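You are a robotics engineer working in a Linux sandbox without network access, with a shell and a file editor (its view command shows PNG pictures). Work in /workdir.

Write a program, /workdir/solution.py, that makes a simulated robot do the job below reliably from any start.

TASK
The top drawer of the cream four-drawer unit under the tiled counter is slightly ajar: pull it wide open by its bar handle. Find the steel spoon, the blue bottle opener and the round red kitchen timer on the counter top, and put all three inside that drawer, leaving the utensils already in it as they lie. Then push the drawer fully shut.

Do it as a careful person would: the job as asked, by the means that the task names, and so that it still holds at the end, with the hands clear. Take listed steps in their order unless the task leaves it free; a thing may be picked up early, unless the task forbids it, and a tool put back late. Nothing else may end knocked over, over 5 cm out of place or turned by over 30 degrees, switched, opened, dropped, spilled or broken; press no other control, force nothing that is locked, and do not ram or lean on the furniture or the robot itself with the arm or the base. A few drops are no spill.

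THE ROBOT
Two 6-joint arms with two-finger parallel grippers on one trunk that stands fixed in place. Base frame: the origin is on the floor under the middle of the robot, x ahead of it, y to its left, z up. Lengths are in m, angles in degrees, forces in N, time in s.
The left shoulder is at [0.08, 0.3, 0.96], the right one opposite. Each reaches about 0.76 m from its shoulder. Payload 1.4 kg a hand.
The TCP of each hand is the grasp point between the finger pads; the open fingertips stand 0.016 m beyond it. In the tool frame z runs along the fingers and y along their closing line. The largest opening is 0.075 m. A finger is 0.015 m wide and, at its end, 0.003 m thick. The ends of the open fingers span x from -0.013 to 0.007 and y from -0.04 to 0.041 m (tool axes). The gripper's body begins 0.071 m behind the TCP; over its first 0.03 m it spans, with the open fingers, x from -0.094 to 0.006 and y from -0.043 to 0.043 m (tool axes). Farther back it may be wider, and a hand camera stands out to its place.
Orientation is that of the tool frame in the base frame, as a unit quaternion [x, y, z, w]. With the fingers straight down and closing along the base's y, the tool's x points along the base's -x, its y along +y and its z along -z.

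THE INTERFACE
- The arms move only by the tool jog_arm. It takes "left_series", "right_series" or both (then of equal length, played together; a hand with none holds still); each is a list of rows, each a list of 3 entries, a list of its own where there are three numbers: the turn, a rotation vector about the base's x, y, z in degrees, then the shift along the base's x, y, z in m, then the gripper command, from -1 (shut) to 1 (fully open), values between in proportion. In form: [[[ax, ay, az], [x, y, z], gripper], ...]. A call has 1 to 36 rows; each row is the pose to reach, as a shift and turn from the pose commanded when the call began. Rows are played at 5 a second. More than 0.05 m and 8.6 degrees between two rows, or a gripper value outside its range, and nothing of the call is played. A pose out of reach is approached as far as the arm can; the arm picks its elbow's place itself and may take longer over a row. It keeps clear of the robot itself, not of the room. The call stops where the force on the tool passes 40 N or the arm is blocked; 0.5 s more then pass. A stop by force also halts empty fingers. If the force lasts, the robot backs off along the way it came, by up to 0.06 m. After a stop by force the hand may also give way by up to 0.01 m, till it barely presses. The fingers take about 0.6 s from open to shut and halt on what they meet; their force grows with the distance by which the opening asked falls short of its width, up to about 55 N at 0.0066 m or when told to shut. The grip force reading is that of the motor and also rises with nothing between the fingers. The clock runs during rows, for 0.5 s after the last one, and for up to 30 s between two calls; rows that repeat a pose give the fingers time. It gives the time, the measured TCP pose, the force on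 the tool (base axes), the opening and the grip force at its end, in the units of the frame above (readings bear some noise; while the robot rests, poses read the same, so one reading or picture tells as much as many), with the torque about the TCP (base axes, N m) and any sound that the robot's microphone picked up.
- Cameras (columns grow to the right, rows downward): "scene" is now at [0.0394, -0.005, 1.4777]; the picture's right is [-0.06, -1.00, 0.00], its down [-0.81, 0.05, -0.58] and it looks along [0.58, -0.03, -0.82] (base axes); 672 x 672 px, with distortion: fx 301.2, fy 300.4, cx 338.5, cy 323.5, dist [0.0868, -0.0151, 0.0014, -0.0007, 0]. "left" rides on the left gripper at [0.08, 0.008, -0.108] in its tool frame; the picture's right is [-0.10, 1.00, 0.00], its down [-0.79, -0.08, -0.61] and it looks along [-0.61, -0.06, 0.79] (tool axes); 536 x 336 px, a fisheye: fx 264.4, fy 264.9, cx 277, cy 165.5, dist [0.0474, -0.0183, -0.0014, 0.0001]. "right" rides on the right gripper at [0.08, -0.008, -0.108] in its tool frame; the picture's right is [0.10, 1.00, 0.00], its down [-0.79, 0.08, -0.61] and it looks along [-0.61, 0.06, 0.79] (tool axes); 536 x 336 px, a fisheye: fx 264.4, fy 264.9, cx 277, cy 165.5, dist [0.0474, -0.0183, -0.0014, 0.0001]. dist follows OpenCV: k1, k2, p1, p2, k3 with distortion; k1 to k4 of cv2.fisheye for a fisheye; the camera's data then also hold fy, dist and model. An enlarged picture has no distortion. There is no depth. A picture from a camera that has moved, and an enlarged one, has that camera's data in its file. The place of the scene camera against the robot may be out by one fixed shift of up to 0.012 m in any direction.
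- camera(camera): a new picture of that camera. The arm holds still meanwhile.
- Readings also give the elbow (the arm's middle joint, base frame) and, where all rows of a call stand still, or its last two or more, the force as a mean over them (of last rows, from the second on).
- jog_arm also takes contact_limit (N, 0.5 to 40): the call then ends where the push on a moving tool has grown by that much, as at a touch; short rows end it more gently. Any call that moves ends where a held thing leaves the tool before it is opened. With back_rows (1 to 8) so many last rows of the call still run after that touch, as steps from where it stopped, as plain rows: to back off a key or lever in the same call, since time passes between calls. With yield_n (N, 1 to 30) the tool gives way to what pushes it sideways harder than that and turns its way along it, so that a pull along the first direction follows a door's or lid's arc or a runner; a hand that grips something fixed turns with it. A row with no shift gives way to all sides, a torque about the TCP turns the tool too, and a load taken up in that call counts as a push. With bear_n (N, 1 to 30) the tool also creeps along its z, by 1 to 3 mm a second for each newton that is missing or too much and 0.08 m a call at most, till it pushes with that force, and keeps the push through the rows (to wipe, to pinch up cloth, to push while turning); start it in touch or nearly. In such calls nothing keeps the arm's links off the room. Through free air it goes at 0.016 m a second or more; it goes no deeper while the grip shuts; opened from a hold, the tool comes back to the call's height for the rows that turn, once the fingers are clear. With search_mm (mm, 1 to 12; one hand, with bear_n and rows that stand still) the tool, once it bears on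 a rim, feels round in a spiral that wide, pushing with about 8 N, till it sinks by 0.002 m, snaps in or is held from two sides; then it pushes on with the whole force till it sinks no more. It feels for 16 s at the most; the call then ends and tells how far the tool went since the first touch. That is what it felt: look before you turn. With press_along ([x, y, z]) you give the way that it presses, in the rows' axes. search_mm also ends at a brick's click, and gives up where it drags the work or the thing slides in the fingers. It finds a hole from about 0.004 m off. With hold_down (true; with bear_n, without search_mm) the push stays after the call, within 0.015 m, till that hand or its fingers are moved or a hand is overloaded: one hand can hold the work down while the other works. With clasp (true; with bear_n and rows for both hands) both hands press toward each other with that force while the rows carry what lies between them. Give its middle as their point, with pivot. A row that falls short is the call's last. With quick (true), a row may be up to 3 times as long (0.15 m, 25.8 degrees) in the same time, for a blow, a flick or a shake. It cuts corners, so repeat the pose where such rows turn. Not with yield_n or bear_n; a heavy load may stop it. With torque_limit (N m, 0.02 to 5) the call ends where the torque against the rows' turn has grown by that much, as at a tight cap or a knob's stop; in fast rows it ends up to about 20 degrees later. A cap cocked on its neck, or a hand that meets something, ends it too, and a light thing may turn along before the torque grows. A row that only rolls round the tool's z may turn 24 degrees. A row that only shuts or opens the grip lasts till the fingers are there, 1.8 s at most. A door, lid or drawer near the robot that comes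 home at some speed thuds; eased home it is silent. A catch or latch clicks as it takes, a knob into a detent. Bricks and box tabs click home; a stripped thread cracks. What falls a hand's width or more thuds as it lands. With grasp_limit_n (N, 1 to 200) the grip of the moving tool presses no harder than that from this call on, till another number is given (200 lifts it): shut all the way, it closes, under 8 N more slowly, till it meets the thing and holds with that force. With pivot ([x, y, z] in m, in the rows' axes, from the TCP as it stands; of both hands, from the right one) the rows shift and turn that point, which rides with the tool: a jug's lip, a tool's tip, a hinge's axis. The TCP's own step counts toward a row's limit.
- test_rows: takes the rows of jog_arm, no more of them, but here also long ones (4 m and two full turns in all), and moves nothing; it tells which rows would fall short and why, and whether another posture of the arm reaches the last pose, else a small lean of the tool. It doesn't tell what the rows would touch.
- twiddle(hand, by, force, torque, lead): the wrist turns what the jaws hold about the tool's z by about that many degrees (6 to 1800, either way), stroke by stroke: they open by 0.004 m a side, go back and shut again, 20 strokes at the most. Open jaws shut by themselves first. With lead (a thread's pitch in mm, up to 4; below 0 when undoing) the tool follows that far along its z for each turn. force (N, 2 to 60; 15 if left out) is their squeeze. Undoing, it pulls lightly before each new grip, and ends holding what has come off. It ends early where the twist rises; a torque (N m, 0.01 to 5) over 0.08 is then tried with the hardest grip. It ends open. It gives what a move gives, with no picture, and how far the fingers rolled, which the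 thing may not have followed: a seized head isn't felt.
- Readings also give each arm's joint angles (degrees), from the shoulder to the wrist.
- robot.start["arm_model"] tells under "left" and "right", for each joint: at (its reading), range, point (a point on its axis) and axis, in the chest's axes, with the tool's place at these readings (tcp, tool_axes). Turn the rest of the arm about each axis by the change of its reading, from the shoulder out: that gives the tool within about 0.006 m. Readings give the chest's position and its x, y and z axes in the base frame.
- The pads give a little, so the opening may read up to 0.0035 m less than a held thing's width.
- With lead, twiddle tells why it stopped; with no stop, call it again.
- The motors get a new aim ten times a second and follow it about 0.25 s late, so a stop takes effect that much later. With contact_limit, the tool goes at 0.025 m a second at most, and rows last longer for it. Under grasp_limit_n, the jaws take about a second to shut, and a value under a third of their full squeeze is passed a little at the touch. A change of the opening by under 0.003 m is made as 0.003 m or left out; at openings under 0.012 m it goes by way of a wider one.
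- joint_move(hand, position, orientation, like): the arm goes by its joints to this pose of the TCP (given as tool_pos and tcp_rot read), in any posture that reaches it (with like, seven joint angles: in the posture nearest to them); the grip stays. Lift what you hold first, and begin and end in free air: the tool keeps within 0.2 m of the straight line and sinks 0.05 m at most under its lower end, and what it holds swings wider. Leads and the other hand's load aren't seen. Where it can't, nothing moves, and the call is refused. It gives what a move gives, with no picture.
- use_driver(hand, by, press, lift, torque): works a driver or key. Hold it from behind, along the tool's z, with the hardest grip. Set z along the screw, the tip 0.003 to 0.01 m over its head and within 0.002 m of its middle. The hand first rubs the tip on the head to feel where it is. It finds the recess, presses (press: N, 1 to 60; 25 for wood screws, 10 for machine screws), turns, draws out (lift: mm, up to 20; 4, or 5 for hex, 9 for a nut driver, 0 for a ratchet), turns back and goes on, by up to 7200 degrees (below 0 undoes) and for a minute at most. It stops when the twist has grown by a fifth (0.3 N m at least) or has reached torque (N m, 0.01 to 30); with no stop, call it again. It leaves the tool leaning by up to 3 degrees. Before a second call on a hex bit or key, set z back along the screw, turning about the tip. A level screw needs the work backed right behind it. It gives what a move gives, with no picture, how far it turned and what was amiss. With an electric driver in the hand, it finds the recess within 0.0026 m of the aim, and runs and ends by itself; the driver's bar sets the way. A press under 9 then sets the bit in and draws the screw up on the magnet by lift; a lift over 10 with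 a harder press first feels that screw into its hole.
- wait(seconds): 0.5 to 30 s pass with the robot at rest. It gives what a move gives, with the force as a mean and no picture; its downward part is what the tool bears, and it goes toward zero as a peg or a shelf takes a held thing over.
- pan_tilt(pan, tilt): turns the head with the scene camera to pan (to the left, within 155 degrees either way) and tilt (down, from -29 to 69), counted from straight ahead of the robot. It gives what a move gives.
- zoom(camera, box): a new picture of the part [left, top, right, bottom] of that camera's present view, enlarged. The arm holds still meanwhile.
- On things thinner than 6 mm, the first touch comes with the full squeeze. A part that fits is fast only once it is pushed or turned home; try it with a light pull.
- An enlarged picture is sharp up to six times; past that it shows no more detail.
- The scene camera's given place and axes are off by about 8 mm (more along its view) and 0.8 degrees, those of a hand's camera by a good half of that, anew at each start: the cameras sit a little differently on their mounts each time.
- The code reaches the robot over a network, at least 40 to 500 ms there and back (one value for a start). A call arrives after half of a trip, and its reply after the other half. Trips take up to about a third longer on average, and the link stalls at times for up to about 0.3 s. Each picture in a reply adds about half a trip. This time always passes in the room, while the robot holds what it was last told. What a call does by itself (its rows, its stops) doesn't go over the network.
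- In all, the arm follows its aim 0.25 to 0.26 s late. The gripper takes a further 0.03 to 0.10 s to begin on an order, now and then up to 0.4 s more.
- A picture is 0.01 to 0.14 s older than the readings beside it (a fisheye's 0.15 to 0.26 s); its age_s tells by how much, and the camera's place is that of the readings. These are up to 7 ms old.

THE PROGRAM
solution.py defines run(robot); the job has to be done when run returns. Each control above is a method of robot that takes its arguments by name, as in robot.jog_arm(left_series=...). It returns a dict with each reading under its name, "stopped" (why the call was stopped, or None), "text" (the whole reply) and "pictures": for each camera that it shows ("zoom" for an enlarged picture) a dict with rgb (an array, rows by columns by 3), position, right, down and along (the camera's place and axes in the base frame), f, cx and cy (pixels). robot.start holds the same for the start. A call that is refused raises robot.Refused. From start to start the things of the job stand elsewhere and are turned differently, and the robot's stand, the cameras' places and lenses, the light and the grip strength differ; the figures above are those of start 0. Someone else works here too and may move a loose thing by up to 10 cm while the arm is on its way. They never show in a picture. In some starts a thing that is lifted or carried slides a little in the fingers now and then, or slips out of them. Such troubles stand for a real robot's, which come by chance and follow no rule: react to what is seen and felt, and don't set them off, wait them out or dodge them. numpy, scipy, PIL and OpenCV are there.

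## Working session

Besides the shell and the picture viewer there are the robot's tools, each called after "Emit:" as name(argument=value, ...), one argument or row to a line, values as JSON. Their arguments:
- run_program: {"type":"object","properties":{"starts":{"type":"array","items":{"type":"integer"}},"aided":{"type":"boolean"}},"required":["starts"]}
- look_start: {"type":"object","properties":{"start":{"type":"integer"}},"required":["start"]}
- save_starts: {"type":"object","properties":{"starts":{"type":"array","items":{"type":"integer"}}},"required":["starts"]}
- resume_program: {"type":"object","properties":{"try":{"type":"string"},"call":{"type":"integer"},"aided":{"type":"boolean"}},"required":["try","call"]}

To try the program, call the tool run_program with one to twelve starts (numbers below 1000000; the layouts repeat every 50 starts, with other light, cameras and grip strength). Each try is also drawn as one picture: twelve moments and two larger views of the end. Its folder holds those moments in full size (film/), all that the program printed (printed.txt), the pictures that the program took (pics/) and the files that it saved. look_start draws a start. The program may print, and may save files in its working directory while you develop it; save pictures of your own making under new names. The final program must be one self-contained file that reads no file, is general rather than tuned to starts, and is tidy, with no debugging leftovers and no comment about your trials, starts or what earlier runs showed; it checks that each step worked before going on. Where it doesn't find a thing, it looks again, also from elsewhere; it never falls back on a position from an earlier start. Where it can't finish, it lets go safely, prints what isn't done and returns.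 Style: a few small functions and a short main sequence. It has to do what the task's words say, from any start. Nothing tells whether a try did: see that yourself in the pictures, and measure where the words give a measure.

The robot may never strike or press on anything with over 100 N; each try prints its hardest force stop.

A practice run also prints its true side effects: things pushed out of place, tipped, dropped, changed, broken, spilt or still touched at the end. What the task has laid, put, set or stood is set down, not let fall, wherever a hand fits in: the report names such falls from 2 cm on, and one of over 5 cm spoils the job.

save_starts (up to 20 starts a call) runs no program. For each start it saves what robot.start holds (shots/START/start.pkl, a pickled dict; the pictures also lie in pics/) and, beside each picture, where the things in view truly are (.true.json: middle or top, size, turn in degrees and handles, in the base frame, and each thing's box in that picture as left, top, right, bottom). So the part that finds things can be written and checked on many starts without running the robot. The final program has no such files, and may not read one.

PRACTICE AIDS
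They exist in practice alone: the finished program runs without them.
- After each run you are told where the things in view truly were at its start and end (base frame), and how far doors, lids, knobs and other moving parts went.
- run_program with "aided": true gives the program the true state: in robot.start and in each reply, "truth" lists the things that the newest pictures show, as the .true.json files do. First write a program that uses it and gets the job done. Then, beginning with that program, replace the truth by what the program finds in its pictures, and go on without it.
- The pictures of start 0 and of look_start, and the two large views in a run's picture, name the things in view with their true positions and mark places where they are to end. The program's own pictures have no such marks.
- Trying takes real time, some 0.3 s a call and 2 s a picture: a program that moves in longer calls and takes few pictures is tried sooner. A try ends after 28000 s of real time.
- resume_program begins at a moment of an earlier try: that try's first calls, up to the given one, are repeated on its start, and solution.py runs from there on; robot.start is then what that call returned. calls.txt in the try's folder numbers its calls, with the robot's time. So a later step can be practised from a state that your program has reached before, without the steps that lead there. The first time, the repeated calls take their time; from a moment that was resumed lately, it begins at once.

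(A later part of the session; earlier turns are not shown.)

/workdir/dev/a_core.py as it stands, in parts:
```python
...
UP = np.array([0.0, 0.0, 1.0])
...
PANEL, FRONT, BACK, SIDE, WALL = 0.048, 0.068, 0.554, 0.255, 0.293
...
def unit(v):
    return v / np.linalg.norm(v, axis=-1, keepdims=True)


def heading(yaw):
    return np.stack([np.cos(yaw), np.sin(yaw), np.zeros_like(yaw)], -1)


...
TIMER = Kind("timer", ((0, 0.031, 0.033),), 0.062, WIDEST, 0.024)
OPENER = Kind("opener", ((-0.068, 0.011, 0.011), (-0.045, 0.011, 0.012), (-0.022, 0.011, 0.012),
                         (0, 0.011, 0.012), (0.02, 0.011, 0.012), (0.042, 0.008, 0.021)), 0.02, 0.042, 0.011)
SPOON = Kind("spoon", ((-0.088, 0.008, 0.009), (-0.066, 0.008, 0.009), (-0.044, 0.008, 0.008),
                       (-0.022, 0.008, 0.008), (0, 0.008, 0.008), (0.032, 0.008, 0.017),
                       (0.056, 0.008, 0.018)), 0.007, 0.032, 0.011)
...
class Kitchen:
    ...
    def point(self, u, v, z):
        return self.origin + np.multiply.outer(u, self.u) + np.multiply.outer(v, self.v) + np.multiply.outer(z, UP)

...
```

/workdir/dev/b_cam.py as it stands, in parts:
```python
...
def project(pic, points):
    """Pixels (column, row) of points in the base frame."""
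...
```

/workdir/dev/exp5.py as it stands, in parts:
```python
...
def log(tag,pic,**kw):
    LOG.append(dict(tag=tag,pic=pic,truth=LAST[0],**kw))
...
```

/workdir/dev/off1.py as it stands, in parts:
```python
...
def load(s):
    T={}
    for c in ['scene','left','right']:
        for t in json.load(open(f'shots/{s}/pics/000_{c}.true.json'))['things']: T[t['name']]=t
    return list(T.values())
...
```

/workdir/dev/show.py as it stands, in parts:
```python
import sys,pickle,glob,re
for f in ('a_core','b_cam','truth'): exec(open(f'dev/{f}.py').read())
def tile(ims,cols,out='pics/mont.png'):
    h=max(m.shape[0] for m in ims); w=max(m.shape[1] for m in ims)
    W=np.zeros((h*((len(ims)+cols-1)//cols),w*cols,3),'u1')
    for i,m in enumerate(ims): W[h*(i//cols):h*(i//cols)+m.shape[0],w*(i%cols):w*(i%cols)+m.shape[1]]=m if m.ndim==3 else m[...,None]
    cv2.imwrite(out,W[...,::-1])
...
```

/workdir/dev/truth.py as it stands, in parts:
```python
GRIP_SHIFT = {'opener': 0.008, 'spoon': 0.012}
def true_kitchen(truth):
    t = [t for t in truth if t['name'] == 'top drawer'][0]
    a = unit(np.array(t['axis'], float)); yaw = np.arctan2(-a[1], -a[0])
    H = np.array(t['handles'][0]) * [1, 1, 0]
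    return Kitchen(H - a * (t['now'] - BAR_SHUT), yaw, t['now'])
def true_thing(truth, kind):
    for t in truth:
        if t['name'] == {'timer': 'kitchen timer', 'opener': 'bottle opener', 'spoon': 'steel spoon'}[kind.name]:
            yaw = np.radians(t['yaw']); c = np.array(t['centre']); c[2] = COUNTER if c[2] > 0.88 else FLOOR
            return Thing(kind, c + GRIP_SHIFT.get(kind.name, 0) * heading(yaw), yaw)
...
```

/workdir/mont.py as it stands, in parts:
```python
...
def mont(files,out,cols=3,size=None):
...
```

Emit:
run_program(
  starts=[105,156,207,258,310,361],
  aided=true,
)

```text
start 105: the program ran to its end; ended at 71 s after 42 calls; force stops 0; side effects: none; picture: runs/011_start105/film.png
truly, at the start (base frame, m): top drawer middle [0.86, -0.097, 0.772], slid to 0.05 (shut 0.0, open 0.475); bottle opener middle [0.636, -0.25, 0.912], turned 136.0 degrees; steel spoon middle [0.575, -0.375, 0.908], turned -106.0 degrees; kitchen timer middle [0.643, -0.143, 0.917], turned 2.0 degrees; dial middle [0.643, -0.143, 0.948], turned to 0.0 degrees (shut 0.0, open 355.0); hand towel middle [0.52, 0.588, 1.116], its own corners [[0.406, 0.678, 0.989], [0.609, 0.481, 0.992], [0.626, 0.504, 0.995], [0.43, 0.696, 0.999]], 7% lying open; left cupboard door middle [0.38, -0.367, 0.506], turned to 0.0 degrees (shut 0.0, open 108.0); blender lid middle [0.499, -0.64, 0.922], turned -135.0 degrees
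truly, at the end (base frame, m): top drawer middle [0.59, 0.173, 0.772], slid to 0.4319 (shut 0.0, open 0.475); bottle opener middle [0.636, -0.25, 0.912], turned 136.0 degrees; top drawer inside top [0.637, 0.127, 0.754], turned -135.0 degrees; steel spoon middle [0.575, -0.375, 0.908], turned -106.0 degrees; kitchen timer middle [0.643, -0.143, 0.917], turned 2.0 degrees; piece of avocado middle [0.733, -0.428, 0.917], turned 165.0 degrees; piece of avocado middle [0.762, -0.39, 0.915], turned -115.0 degrees; side plate middle [0.771, -0.431, 0.91], turned -135.0 degrees; piece of avocado middle [0.761, -0.471, 0.917], turned 15.0 degrees; piece of avocado middle [0.778, -0.431, 0.917], turned -60.0 degrees; dial middle [0.643, -0.143, 0.948], turned to 0.0 degrees (shut 0.0, open 355.0); piece of avocado middle [0.812, -0.411, 0.919], turned 95.0 degrees; piece of avocado middle [0.8, -0.467, 0.917], turned -125.0 degrees; blender lid middle [0.499, -0.64, 0.922], turned -135.0 degrees; slice of banana middle [0.882, -0.298, 0.915], turned -56.0 degrees; small glass cup middle [0.702, -0.67, 0.925], turned -135.0 degrees
truly, parts that move: top drawer slides from 0 (shut) to 475 (open) mm: 50 at the start, 50 to 431.9 on the way, 431.9 at the end; dial turns from 0 (shut) to 355 (open) degrees: 0 at the start, 0 to 0 on the way, 0 at the end; left cupboard door turns from 0 (shut) to 108 (open) degrees: 0 at the start, 0 to 0 on the way, 0 at the end; second drawer slides from 0 (shut) to 475 (open) mm: 0 at the start, 0 to 0 on the way, 0 at the end; kitchen scale tare button slides from 0 (shut) to 2 (open) mm: -0 at the start, -0 to -0 on the way, -0 at the end; third drawer slides from 0 (shut) to 475 (open) mm: 0 at the start, 0 to 0 on the way, 0 at the end
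show [0. 0. 0.] [-80. -30.  15.] [-0.78  0.38  0.5 ]
slide 0.46 [1] [0.] [ 0. 66. 60.] 0.027 0.038
bar width 0.0118 [-0.00176777  0.00599124 -0.00195061]
pull None [ 0.01106411 -0.0019799   0.00621972] [ 5.3 -2.7  0.5] 0.0118
show [-0.04 -0.13  0.04] [-20. -30.  30.] [-0.83 -0.24  0.49]

start 156: the program ran to its end; ended at 78 s after 43 calls; force stops 0; side effects: none; picture: runs/011_start156/film.png
truly, at the start (base frame, m): top drawer middle [0.896, -0.132, 0.772], slid to 0.05 (shut 0.0, open 0.475); bottle opener middle [0.678, -0.319, 0.912], turned 0.0 degrees; steel spoon middle [0.544, -0.387, 0.908], turned -54.0 degrees; kitchen timer middle [0.58, -0.238, 0.917], turned -28.0 degrees; dial middle [0.58, -0.238, 0.948], turned to 0.0 degrees (shut 0.0, open 355.0); hand towel middle [0.556, 0.553, 1.116], its own corners [[0.441, 0.642, 0.989], [0.645, 0.446, 0.992], [0.662, 0.468, 0.995], [0.465, 0.661, 0.999]], 7% lying open; left cupboard door middle [0.416, -0.403, 0.506], turned to 0.0 degrees (shut 0.0, open 108.0); blender lid middle [0.534, -0.675, 0.922], turned -135.0 degrees
truly, at the end (base frame, m): top drawer middle [0.624, 0.139, 0.772], slid to 0.4338 (shut 0.0, open 0.475); bottle opener middle [0.678, -0.319, 0.912], turned 0.0 degrees; top drawer inside top [0.671, 0.092, 0.754], turned -135.0 degrees; steel spoon middle [0.544, -0.387, 0.908], turned -54.0 degrees; kitchen timer middle [0.58, -0.238, 0.917], turned -28.0 degrees; dial middle [0.58, -0.238, 0.948], turned to 0.0 degrees (shut 0.0, open 355.0); piece of avocado middle [0.768, -0.463, 0.917], turned 165.0 degrees; piece of avocado middle [0.797, -0.426, 0.915], turned -115.0 degrees; side plate middle [0.806, -0.467, 0.91], turned -135.0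 degrees; piece of avocado middle [0.797, -0.506, 0.917], turned 15.0 degrees; piece of avocado middle [0.813, -0.466, 0.917], turned -60.0 degrees; blender lid middle [0.534, -0.675, 0.922], turned -135.0 degrees; piece of avocado middle [0.847, -0.446, 0.919], turned 95.0 degrees; piece of avocado middle [0.835, -0.502, 0.917], turned -125.0 degrees; small glass cup middle [0.738, -0.705, 0.925], turned -135.0 degrees; slice of banana middle [0.91, -0.297, 0.915], turned 18.0 degrees
truly, parts that move: top drawer slides from 0 (shut) to 475 (open) mm: 50 at the start, 50 to 433.8 on the way, 433.8 at the end; dial turns from 0 (shut) to 355 (open) degrees: 0 at the start, 0 to 0 on the way, 0 at the end; left cupboard door turns from 0 (shut) to 108 (open) degrees: 0 at the start, 0 to 0 on the way, 0 at the end; second drawer slides from 0 (shut) to 475 (open) mm: 0 at the start, 0 to 0 on the way, 0 at the end; kitchen scale tare button slides from 0 (shut) to 2 (open) mm: -0 at the start, -0 to -0 on the way, -0 at the end; third drawer slides from 0 (shut) to 475 (open) mm: 0 at the start, 0 to 0 on the way, 0 at the end
show [0.   0.   0.04] [-80. -30.  30.] [-0.84  0.22  0.5 ]
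slide 0.46 [1] [0.] [20. 66. 60.] 0.021 0.039
bar width 0.0109 [-0.00070423 -0.0050933  -0.00035277]
pull None [ 0.00787221  0.00148492 -0.00169956] [ 4.  -3.   0.2] 0.0109
show [-0.   -0.08  0.08] [-40. -30.  30.] [-0.84 -0.01  0.54]

start 207: the program ran to its end; ended at 68 s after 44 calls; force stops 0; side effects: none; picture: runs/011_start207/film.png
truly, at the start (base frame, m): top drawer middle [0.79, -0.167, 0.772], slid to 0.05 (shut 0.0, open 0.475); bottle opener middle [0.576, -0.367, 0.912], turned 178.0 degrees; steel spoon middle [0.431, -0.503, 0.908], turned 112.0 degrees; hand towel middle [0.45, 0.518, 1.116], its own corners [[0.335, 0.607, 0.989], [0.539, 0.411, 0.992], [0.556, 0.433, 0.995], [0.359, 0.625, 0.999]], 7% lying open; left cupboard door middle [0.31, -0.438, 0.506], turned to 0.0 degrees (shut 0.0, open 108.0); piece of avocado middle [0.662, -0.499, 0.917], turned 165.0 degrees; piece of avocado middle [0.691, -0.461, 0.915], turned -115.0 degrees
truly, at the end (base frame, m): top drawer middle [0.517, 0.105, 0.772], slid to 0.4352 (shut 0.0, open 0.475); bottle opener middle [0.576, -0.367, 0.912], turned 178.0 degrees; top drawer inside top [0.564, 0.058, 0.754], turned -135.0 degrees; steel spoon middle [0.431, -0.503, 0.908], turned 112.0 degrees; kitchen timer middle [0.49, -0.278, 0.917], turned -119.0 degrees; dial middle [0.49, -0.278, 0.948], turned to 0.0 degrees (shut 0.0, open 355.0); blender lid middle [0.428, -0.711, 0.922], turned -135.0 degrees; piece of avocado middle [0.662, -0.499, 0.917], turned 165.0 degrees; piece of avocado middle [0.691, -0.461, 0.915], turned -115.0 degrees; piece of avocado middle [0.691, -0.542, 0.917], turned 15.0 degrees; side plate middle [0.7, -0.502, 0.91],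 turned -135.0 degrees; piece of avocado middle [0.707, -0.502, 0.917], turned -60.0 degrees; hand towel middle [0.45, 0.518, 1.116], its own corners [[0.335, 0.607, 0.989], [0.539, 0.411, 0.992], [0.556, 0.433, 0.995], [0.359, 0.625, 0.999]], 7% lying open; piece of avocado middle [0.729, -0.538, 0.917], turned -125.0 degrees; piece of avocado middle [0.741, -0.481, 0.919], turned 95.0 degrees; slice of banana middle [0.812, -0.369, 0.915], turned -56.0 degrees
truly, parts that move: top drawer slides from 0 (shut) to 475 (open) mm: 50 at the start, 50 to 435.4 on the way, 435.2 at the end; left cupboard door turns from 0 (shut) to 108 (open) degrees: 0 at the start, 0 to 0 on the way, 0 at the end; dial turns from 0 (shut) to 355 (open) degrees: 0 at the start, 0 to 0 on the way, 0 at the end; second drawer slides from 0 (shut) to 475 (open) mm: 0 at the start, 0 to 0 on the way, 0 at the end; kitchen scale tare button slides from 0 (shut) to 2 (open) mm: -0 at the start, -0 to -0 on the way, -0 at the end; third drawer slides from 0 (shut) to 475 (open) mm: 0 at the start, 0 to 0 on the way, 0 at the end
show [0. 0. 0.] [-80. -30.  15.] [-0.85  0.28  0.44]
slide 0.46 [1] [0.] [ 0. 59. 60.] 0.038 0.031
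bar width 0.0113 [ 0.00127279 -0.0038351  -0.00168009]
pull None [ 0.00570733  0.00275772 -0.00355167] [10.3 -6.6 -0.5] 0.0113
show [ 0.04 -0.04  0.  ] [-20. -30.  30.] [-0.83 -0.23  0.51]

start 258: the program ran to its end; ended at 69 s after 45 calls; force stops 0; side effects: none; picture: runs/011_start258/film.png
truly, at the start (base frame, m): top drawer middle [0.79, -0.167, 0.772], slid to 0.05 (shut 0.0, open 0.475); bottle opener middle [0.616, -0.316, 0.912], turned -61.0 degrees; steel spoon middle [0.508, -0.445, 0.908], turned -133.0 degrees; kitchen timer middle [0.496, -0.258, 0.917], turned -122.0 degrees; dial middle [0.496, -0.258, 0.948], turned to 0.0 degrees (shut 0.0, open 355.0); hand towel middle [0.45, 0.518, 1.116], its own corners [[0.335, 0.607, 0.989], [0.539, 0.411, 0.992], [0.556, 0.433, 0.995], [0.359, 0.625, 0.999]], 7% lying open; measuring cup middle [0.702, -0.306, 0.78], turned -45.0 degrees; left cupboard door middle [0.31, -0.438, 0.506], turned to 0.0 degrees (shut 0.0, open 108.0); piece of avocado middle [0.662, -0.499, 0.917], turned 165.0 degrees; piece of avocado middle [0.691, -0.461, 0.915], turned -115.0 degrees
truly, at the end (base frame, m): top drawer middle [0.517, 0.105, 0.772], slid to 0.4351 (shut 0.0, open 0.475); bottle opener middle [0.584, -0.367, 0.911], turned -60.0 degrees; top drawer inside top [0.564, 0.058, 0.754], turned -135.0 degrees; steel spoon middle [0.508, -0.445, 0.908], turned -133.0 degrees; kitchen timer middle [0.496, -0.258, 0.917], turned -122.0 degrees; piece of avocado middle [0.662, -0.499, 0.917], turned 165.0 degrees; dial middle [0.496, -0.258, 0.948], turned to 0.0 degrees (shut 0.0, open 355.0); piece of avocado middle [0.691, -0.461, 0.915], turned -115.0 degrees;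 piece of avocado middle [0.691, -0.542, 0.917], turned 15.0 degrees; side plate middle [0.7, -0.502, 0.91], turned -135.0 degrees; piece of avocado middle [0.707, -0.502, 0.917], turned -60.0 degrees; blender lid middle [0.428, -0.711, 0.922], turned -135.0 degrees; piece of avocado middle [0.729, -0.538, 0.917], turned -125.0 degrees; piece of avocado middle [0.741, -0.481, 0.919], turned 95.0 degrees; hand towel middle [0.45, 0.518, 1.116], its own corners [[0.335, 0.607, 0.989], [0.539, 0.411, 0.992], [0.556, 0.433, 0.995], [0.359, 0.625, 0.999]], 7% lying open; small glass cup middle [0.631, -0.74, 0.925], turned -135.0 degrees
truly, parts that move: top drawer slides from 0 (shut) to 475 (open) mm: 50 at the start, 49.9 to 435.3 on the way, 435.1 at the end; dial turns from 0 (shut) to 355 (open) degrees: 0 at the start, 0 to 0 on the way, 0 at the end; left cupboard door turns from 0 (shut) to 108 (open) degrees: 0 at the start, 0 to 0 on the way, 0 at the end; second drawer slides from 0 (shut) to 475 (open) mm: 0 at the start, 0 to 0 on the way, 0 at the end; kitchen scale tare button slides from 0 (shut) to 2 (open) mm: -0 at the start, -0 to -0 on the way, -0 at the end; third drawer slides from 0 (shut) to 475 (open) mm: 0 at the start, 0 to 0 on the way, 0 at the end
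show [0. 0. 0.] [-80. -30.  15.] [-0.85  0.28  0.44]
slide 0.46 [1] [0.] [ 0. 59. 60.] 0.038 0.031
bar width 0.0114 [-0.00049497  0.00090114 -0.00024728]
pull None [0.00846504 0.00028284 0.00104833] [ 4.4 -5.5 -0.3] 0.0112
show [ 0.04 -0.04  0.  ] [-20. -30.  30.] [-0.83 -0.23  0.51]
MOVED opener [-0.03187848 -0.05093125  0.        ]

start 310: the program ran to its end; ended at 59 s after 34 calls; force stops 0; side effects: none; picture: runs/011_start310/film.png
truly, at the start (base frame, m): top drawer middle [0.931, -0.026, 0.772], slid to 0.05 (shut 0.0, open 0.475); bottle opener middle [0.602, -0.139, 0.912], turned -112.0 degrees; steel spoon middle [0.513, -0.359, 0.908], turned -133.0 degrees; kitchen timer middle [0.808, -0.159, 0.917], turned -150.0 degrees; left cupboard door middle [0.451, -0.297, 0.506], turned to 0.0 degrees (shut 0.0, open 108.0); blender lid middle [0.569, -0.569, 0.922], turned -135.0 degrees
truly, at the end (base frame, m): top drawer middle [0.662, 0.243, 0.772], slid to 0.4299 (shut 0.0, open 0.475); bottle opener middle [0.602, -0.139, 0.912], turned -112.0 degrees; top drawer inside top [0.709, 0.196, 0.754], turned -135.0 degrees; steel spoon middle [0.513, -0.359, 0.908], turned -133.0 degrees; kitchen timer middle [0.808, -0.159, 0.917], turned -150.0 degrees; blender lid middle [0.569, -0.569, 0.922], turned -135.0 degrees; piece of avocado middle [0.804, -0.357, 0.917], turned 165.0 degrees; piece of avocado middle [0.832, -0.4, 0.917], turned 15.0 degrees; piece of avocado middle [0.832, -0.32, 0.915], turned -115.0 degrees; side plate middle [0.841, -0.361, 0.91], turned -135.0 degrees; small glass cup middle [0.773, -0.599, 0.925], turned -135.0 degrees; piece of avocado middle [0.849, -0.36, 0.917], turned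 -60.0 degrees; piece of avocado middle [0.871, -0.396, 0.917], turned -125.0 degrees; dial middle [0.808, -0.159, 0.948], turned to 0.0 degrees (shut 0.0, open 355.0); piece of avocado middle [0.882, -0.34, 0.919], turned 95.0 degrees
truly, parts that move: top drawer slides from 0 (shut) to 475 (open) mm: 50 at the start, 50 to 429.9 on the way, 429.9 at the end; left cupboard door turns from 0 (shut) to 108 (open) degrees: 0 at the start, 0 to 0 on the way, 0 at the end; dial turns from 0 (shut) to 355 (open) degrees: 0 at the start, 0 to 0 on the way, 0 at the end; second drawer slides from 0 (shut) to 475 (open) mm: 0 at the start, 0 to 0 on the way, 0 at the end; third drawer slides from 0 (shut) to 475 (open) mm: 0 at the start, 0 to 0 on the way, 0 at the end
show [-0.08  0.    0.  ] [-60. -30.  30.] [-0.88  0.03  0.47]
slide 0.46 [1] [0.] [30. 66. 60.] 0.023 0.038
bar width 0.012 [-0.00220183 -0.00323758 -0.0039953 ]
pull None [ 0.0099107   0.00339411 -0.00212311] [ 7.1 -1.9 -0.6] 0.0118
no show tipC
timer NO PLAN

start 361: the program ran to its end; ended at 67 s after 39 calls; force stops 0; side effects: none; picture: runs/011_start361/film.png
truly, at the start (base frame, m): top drawer middle [0.79, -0.167, 0.772], slid to 0.05 (shut 0.0, open 0.475); bottle opener middle [0.561, -0.293, 0.912], turned 130.0 degrees; steel spoon middle [0.415, -0.431, 0.908], turned -4.0 degrees; kitchen timer middle [0.608, -0.24, 0.917], turned -135.0 degrees; dial middle [0.608, -0.24, 0.948], turned to 0.0 degrees (shut 0.0, open 355.0); hand towel middle [0.45, 0.518, 1.116], its own corners [[0.335, 0.607, 0.989], [0.539, 0.411, 0.992], [0.556, 0.433, 0.995], [0.359, 0.625, 0.999]], 7% lying open; left cupboard door middle [0.31, -0.438, 0.506], turned to 0.0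 degrees (shut 0.0, open 108.0); piece of avocado middle [0.662, -0.499, 0.917], turned 165.0 degrees; piece of avocado middle [0.691, -0.461, 0.915], turned -115.0 degrees
truly, at the end (base frame, m): top drawer middle [0.52, 0.102, 0.772], slid to 0.4316 (shut 0.0, open 0.475); bottle opener middle [0.561, -0.293, 0.912], turned 130.0 degrees; top drawer inside top [0.567, 0.056, 0.754], turned -135.0 degrees; steel spoon middle [0.415, -0.431, 0.908], turned -4.0 degrees; kitchen timer middle [0.608, -0.24, 0.917], turned -135.0 degrees; piece of avocado middle [0.662, -0.499, 0.917], turned 165.0 degrees; dial middle [0.608, -0.24, 0.948], turned to 0.0 degrees (shut 0.0, open 355.0); piece of avocado middle [0.691, -0.461, 0.915], turned -115.0 degrees; blender lid middle [0.428, -0.711, 0.922], turned -135.0 degrees; piece of avocado middle [0.691, -0.542, 0.917], turned 15.0 degrees; side plate middle [0.7, -0.502, 0.91], turned -135.0 degrees; piece of avocado middle [0.707, -0.502, 0.917], turned -60.0 degrees; hand towel middle [0.45, 0.518, 1.116], its own corners [[0.335, 0.607, 0.989], [0.539, 0.411, 0.992], [0.556, 0.433, 0.995], [0.359, 0.625, 0.999]], 7% lying open; piece of avocado middle [0.741, -0.481, 0.919], turned 95.0 degrees; piece of avocado middle [0.729, -0.538, 0.917], turned -125.0 degrees; small glass cup middle [0.631, -0.74, 0.925], turned -135.0 degrees
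truly, parts that move: top drawer slides from 0 (shut) to 475 (open) mm: 50 at the start, 50 to 431.6 on the way, 431.6 at the end; dial turns from 0 (shut) to 355 (open) degrees: 0 at the start, 0 to 0 on the way, 0 at the end; left cupboard door turns from 0 (shut) to 108 (open) degrees: 0 at the start, 0 to 0 on the way, 0 at the end; second drawer slides from 0 (shut) to 475 (open) mm: 0 at the start, 0 to 0 on the way, 0 at the end; kitchen scale tare button slides from 0 (shut) to 2 (open) mm: -0 at the start, -0 to -0 on the way, -0 at the end; third drawer slides from 0 (shut) to 475 (open) mm: 0 at the start, 0 to 0 on the way, 0 at the end
show [0. 0. 0.] [-80. -30.  15.] [-0.85  0.28  0.44]
slide 0.46 [1] [0.] [ 0. 59. 60.] 0.038 0.031
bar width 0.0118 [-0.00176777 -0.00440613 -0.00325772]
pull None [ 0.00797007  0.00487904 -0.00565167] [ 5.8 -3.2  0.3] 0.0116
show [ 0.04 -0.04  0.  ] [-20. -30.  30.] [-0.83 -0.23  0.51]
```

```bash
cd /workdir; cat > dev/lib.py <<'EOF'
import sys,pickle,glob,re,time
for f in ('a_core','b_cam','truth'): exec(open(f'dev/{f}.py').read())
def tile(ims,cols,out='pics/mont.png',scale=1):
    h=max(m.shape[0] for m in ims); w=max(m.shape[1] for m in ims)
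    W=np.zeros((h*((len(ims)+cols-1)//cols),w*cols,3),'u1')
    for i,m in enumerate(ims): W[h*(i//cols):h*(i//cols)+m.shape[0],w*(i%cols):w*(i%cols)+m.shape[1]]=m if m.ndim==3 else m[...,None]
    if scale!=1: W=cv2.resize(W,None,fx=scale,fy=scale,interpolation=cv2.INTER_AREA)
    cv2.imwrite(out,W[...,::-1])
def label(im,t,y=14):
    im=np.ascontiguousarray(im); cv2.putText(im,t,(3,y),0,0.5,(0,0,0),3); cv2.putText(im,t,(3,y),0,0.5,(255,255,0)); return im
def logs(pat='0'):
    for f in sorted(glob.glob(f'runs/{pat}*/log.pkl')):
        yield f.split('/')[1],pickle.load(open(f,'rb'))
def gridrect(pic,o,a,b,ra,rb,res=0.0003,g=0.01):
    A=np.arange(*ra,res); B=np.arange(*rb,res)
    uv=project(pic,o+A[None,:,None]*a+B[:,None,None]*b).astype('f4')
    im=cv2.remap(np.ascontiguousarray(pic['rgb']),uv[...,0],uv[...,1],cv2.INTER_CUBIC)
    for k in np.arange(np.ceil(ra[0]/g),ra[1]/g):
        x=min(int((k*g-ra[0])/res),im.shape[1]-1); im[::4,x]=(255,0,255); cv2.putText(im,f'{k*g*100:.0f}',(x+2,12),0,0.35,(255,0,255))
    for k in np.arange(np.ceil(rb[0]/g),rb[1]/g):
        y=min(int((k*g-rb[0])/res),im.shape[0]-1); im[y,::4]=(255,0,255); cv2.putText(im,f'{k*g*100:.0f}',(2,y+12),0,0.35,(255,0,255))
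    return im
EOF
cat > dev/g3.py <<'EOF'
exec(open('dev/lib.py').read())
ims=[]
for n,L in logs('01'):
    e=[e for e in L if e['tag']=='counter'][0]
    if n[-3:] not in ('t51','t52','t53','105','156','361'): continue
    for kind,z in ((OPENER,0.011),(SPOON,0.008)):
        t=true_thing(L[0]['truth'],kind); c=t.at-GRIP_SHIFT[kind.name]*heading(t.yaw)+z*UP
        ray=c-e['pic']['position']; ray/=-ray[2]
        im=gridrect(e['pic'],c,heading(t.yaw),heading(t.yaw-np.pi/2),(-0.11,0.11),(-0.04,0.04))
        ims.append(label(im,f"{n} ray {ray@heading(t.yaw):.2f} {ray@heading(t.yaw-np.pi/2):.2f}",255))
tile(ims,2)
EOF
python3 dev/g3.py
```

```text
(no output)
```

View /workdir/pics/mont.png

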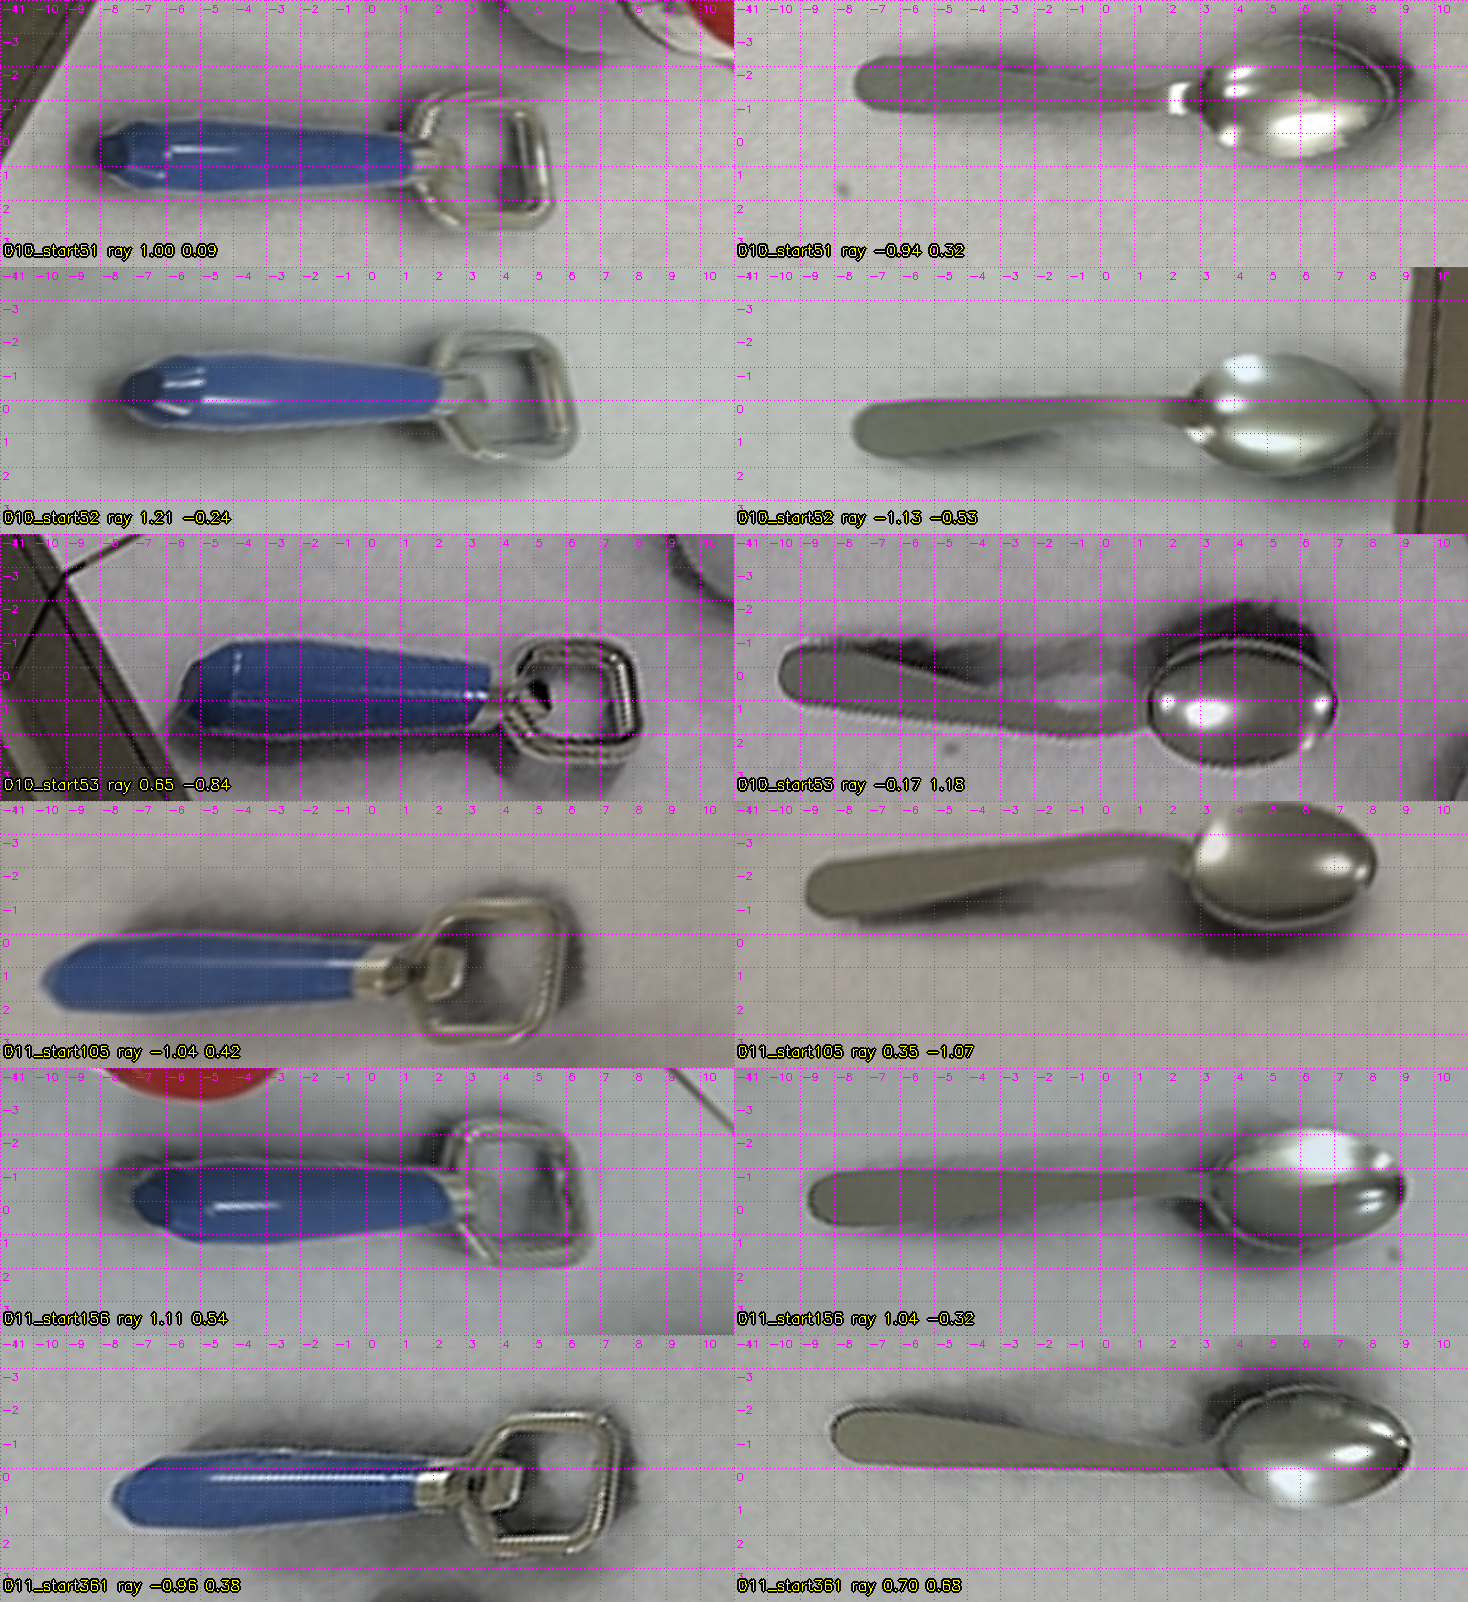

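```bash
cd /workdir; cat > dev/g4.py <<'EOF'
exec(open('dev/lib.py').read())
ims=[]
for n,L in logs('01'):
    if n[-3:] not in ('t52','156'): continue
    k=true_kitchen(L[0]['truth'])
    e=[e for e in L if e['tag']=='front'][0]
    im=gridrect(e['pic'],k.point(k.bar_u+PANEL,0,0.8),-k.v,-UP,(-0.34,0.34),(-0.14,0.3),res=0.0009,g=0.04)
    ims.append(label((255*(im/255.)**0.7).astype('u1'),n,300))
for n,L in logs('009_start4'):
    for e in L:
        if e['tag']=='h2timer':
            t=true_thing(e['truth'],TIMER); r=unit((t.at-e['pic']['position'])*[1,1,0])
            print((t.at-e['pic']['position']))
            ims.append(gridrect(e['pic'],t.at,np.cross(r,UP),-UP,(-0.06,0.06),(-0.09,0.03),res=0.00025))
for n,L in logs('011_start156'):
    for e in L:
        if e['tag']=='tipH':
            R=e['R']; print(e['w']); ims.append(gridrect(e['pic'],e['p']+0.004*R[:,0],R[:,1],-R[:,2],(-0.08,0.08),(-0.04,0.08),res=0.00025))
tile(ims,2)
EOF
python3 dev/g4.py
```

```text
[ 0.1683  0.0361 -0.0746]
0.04
```

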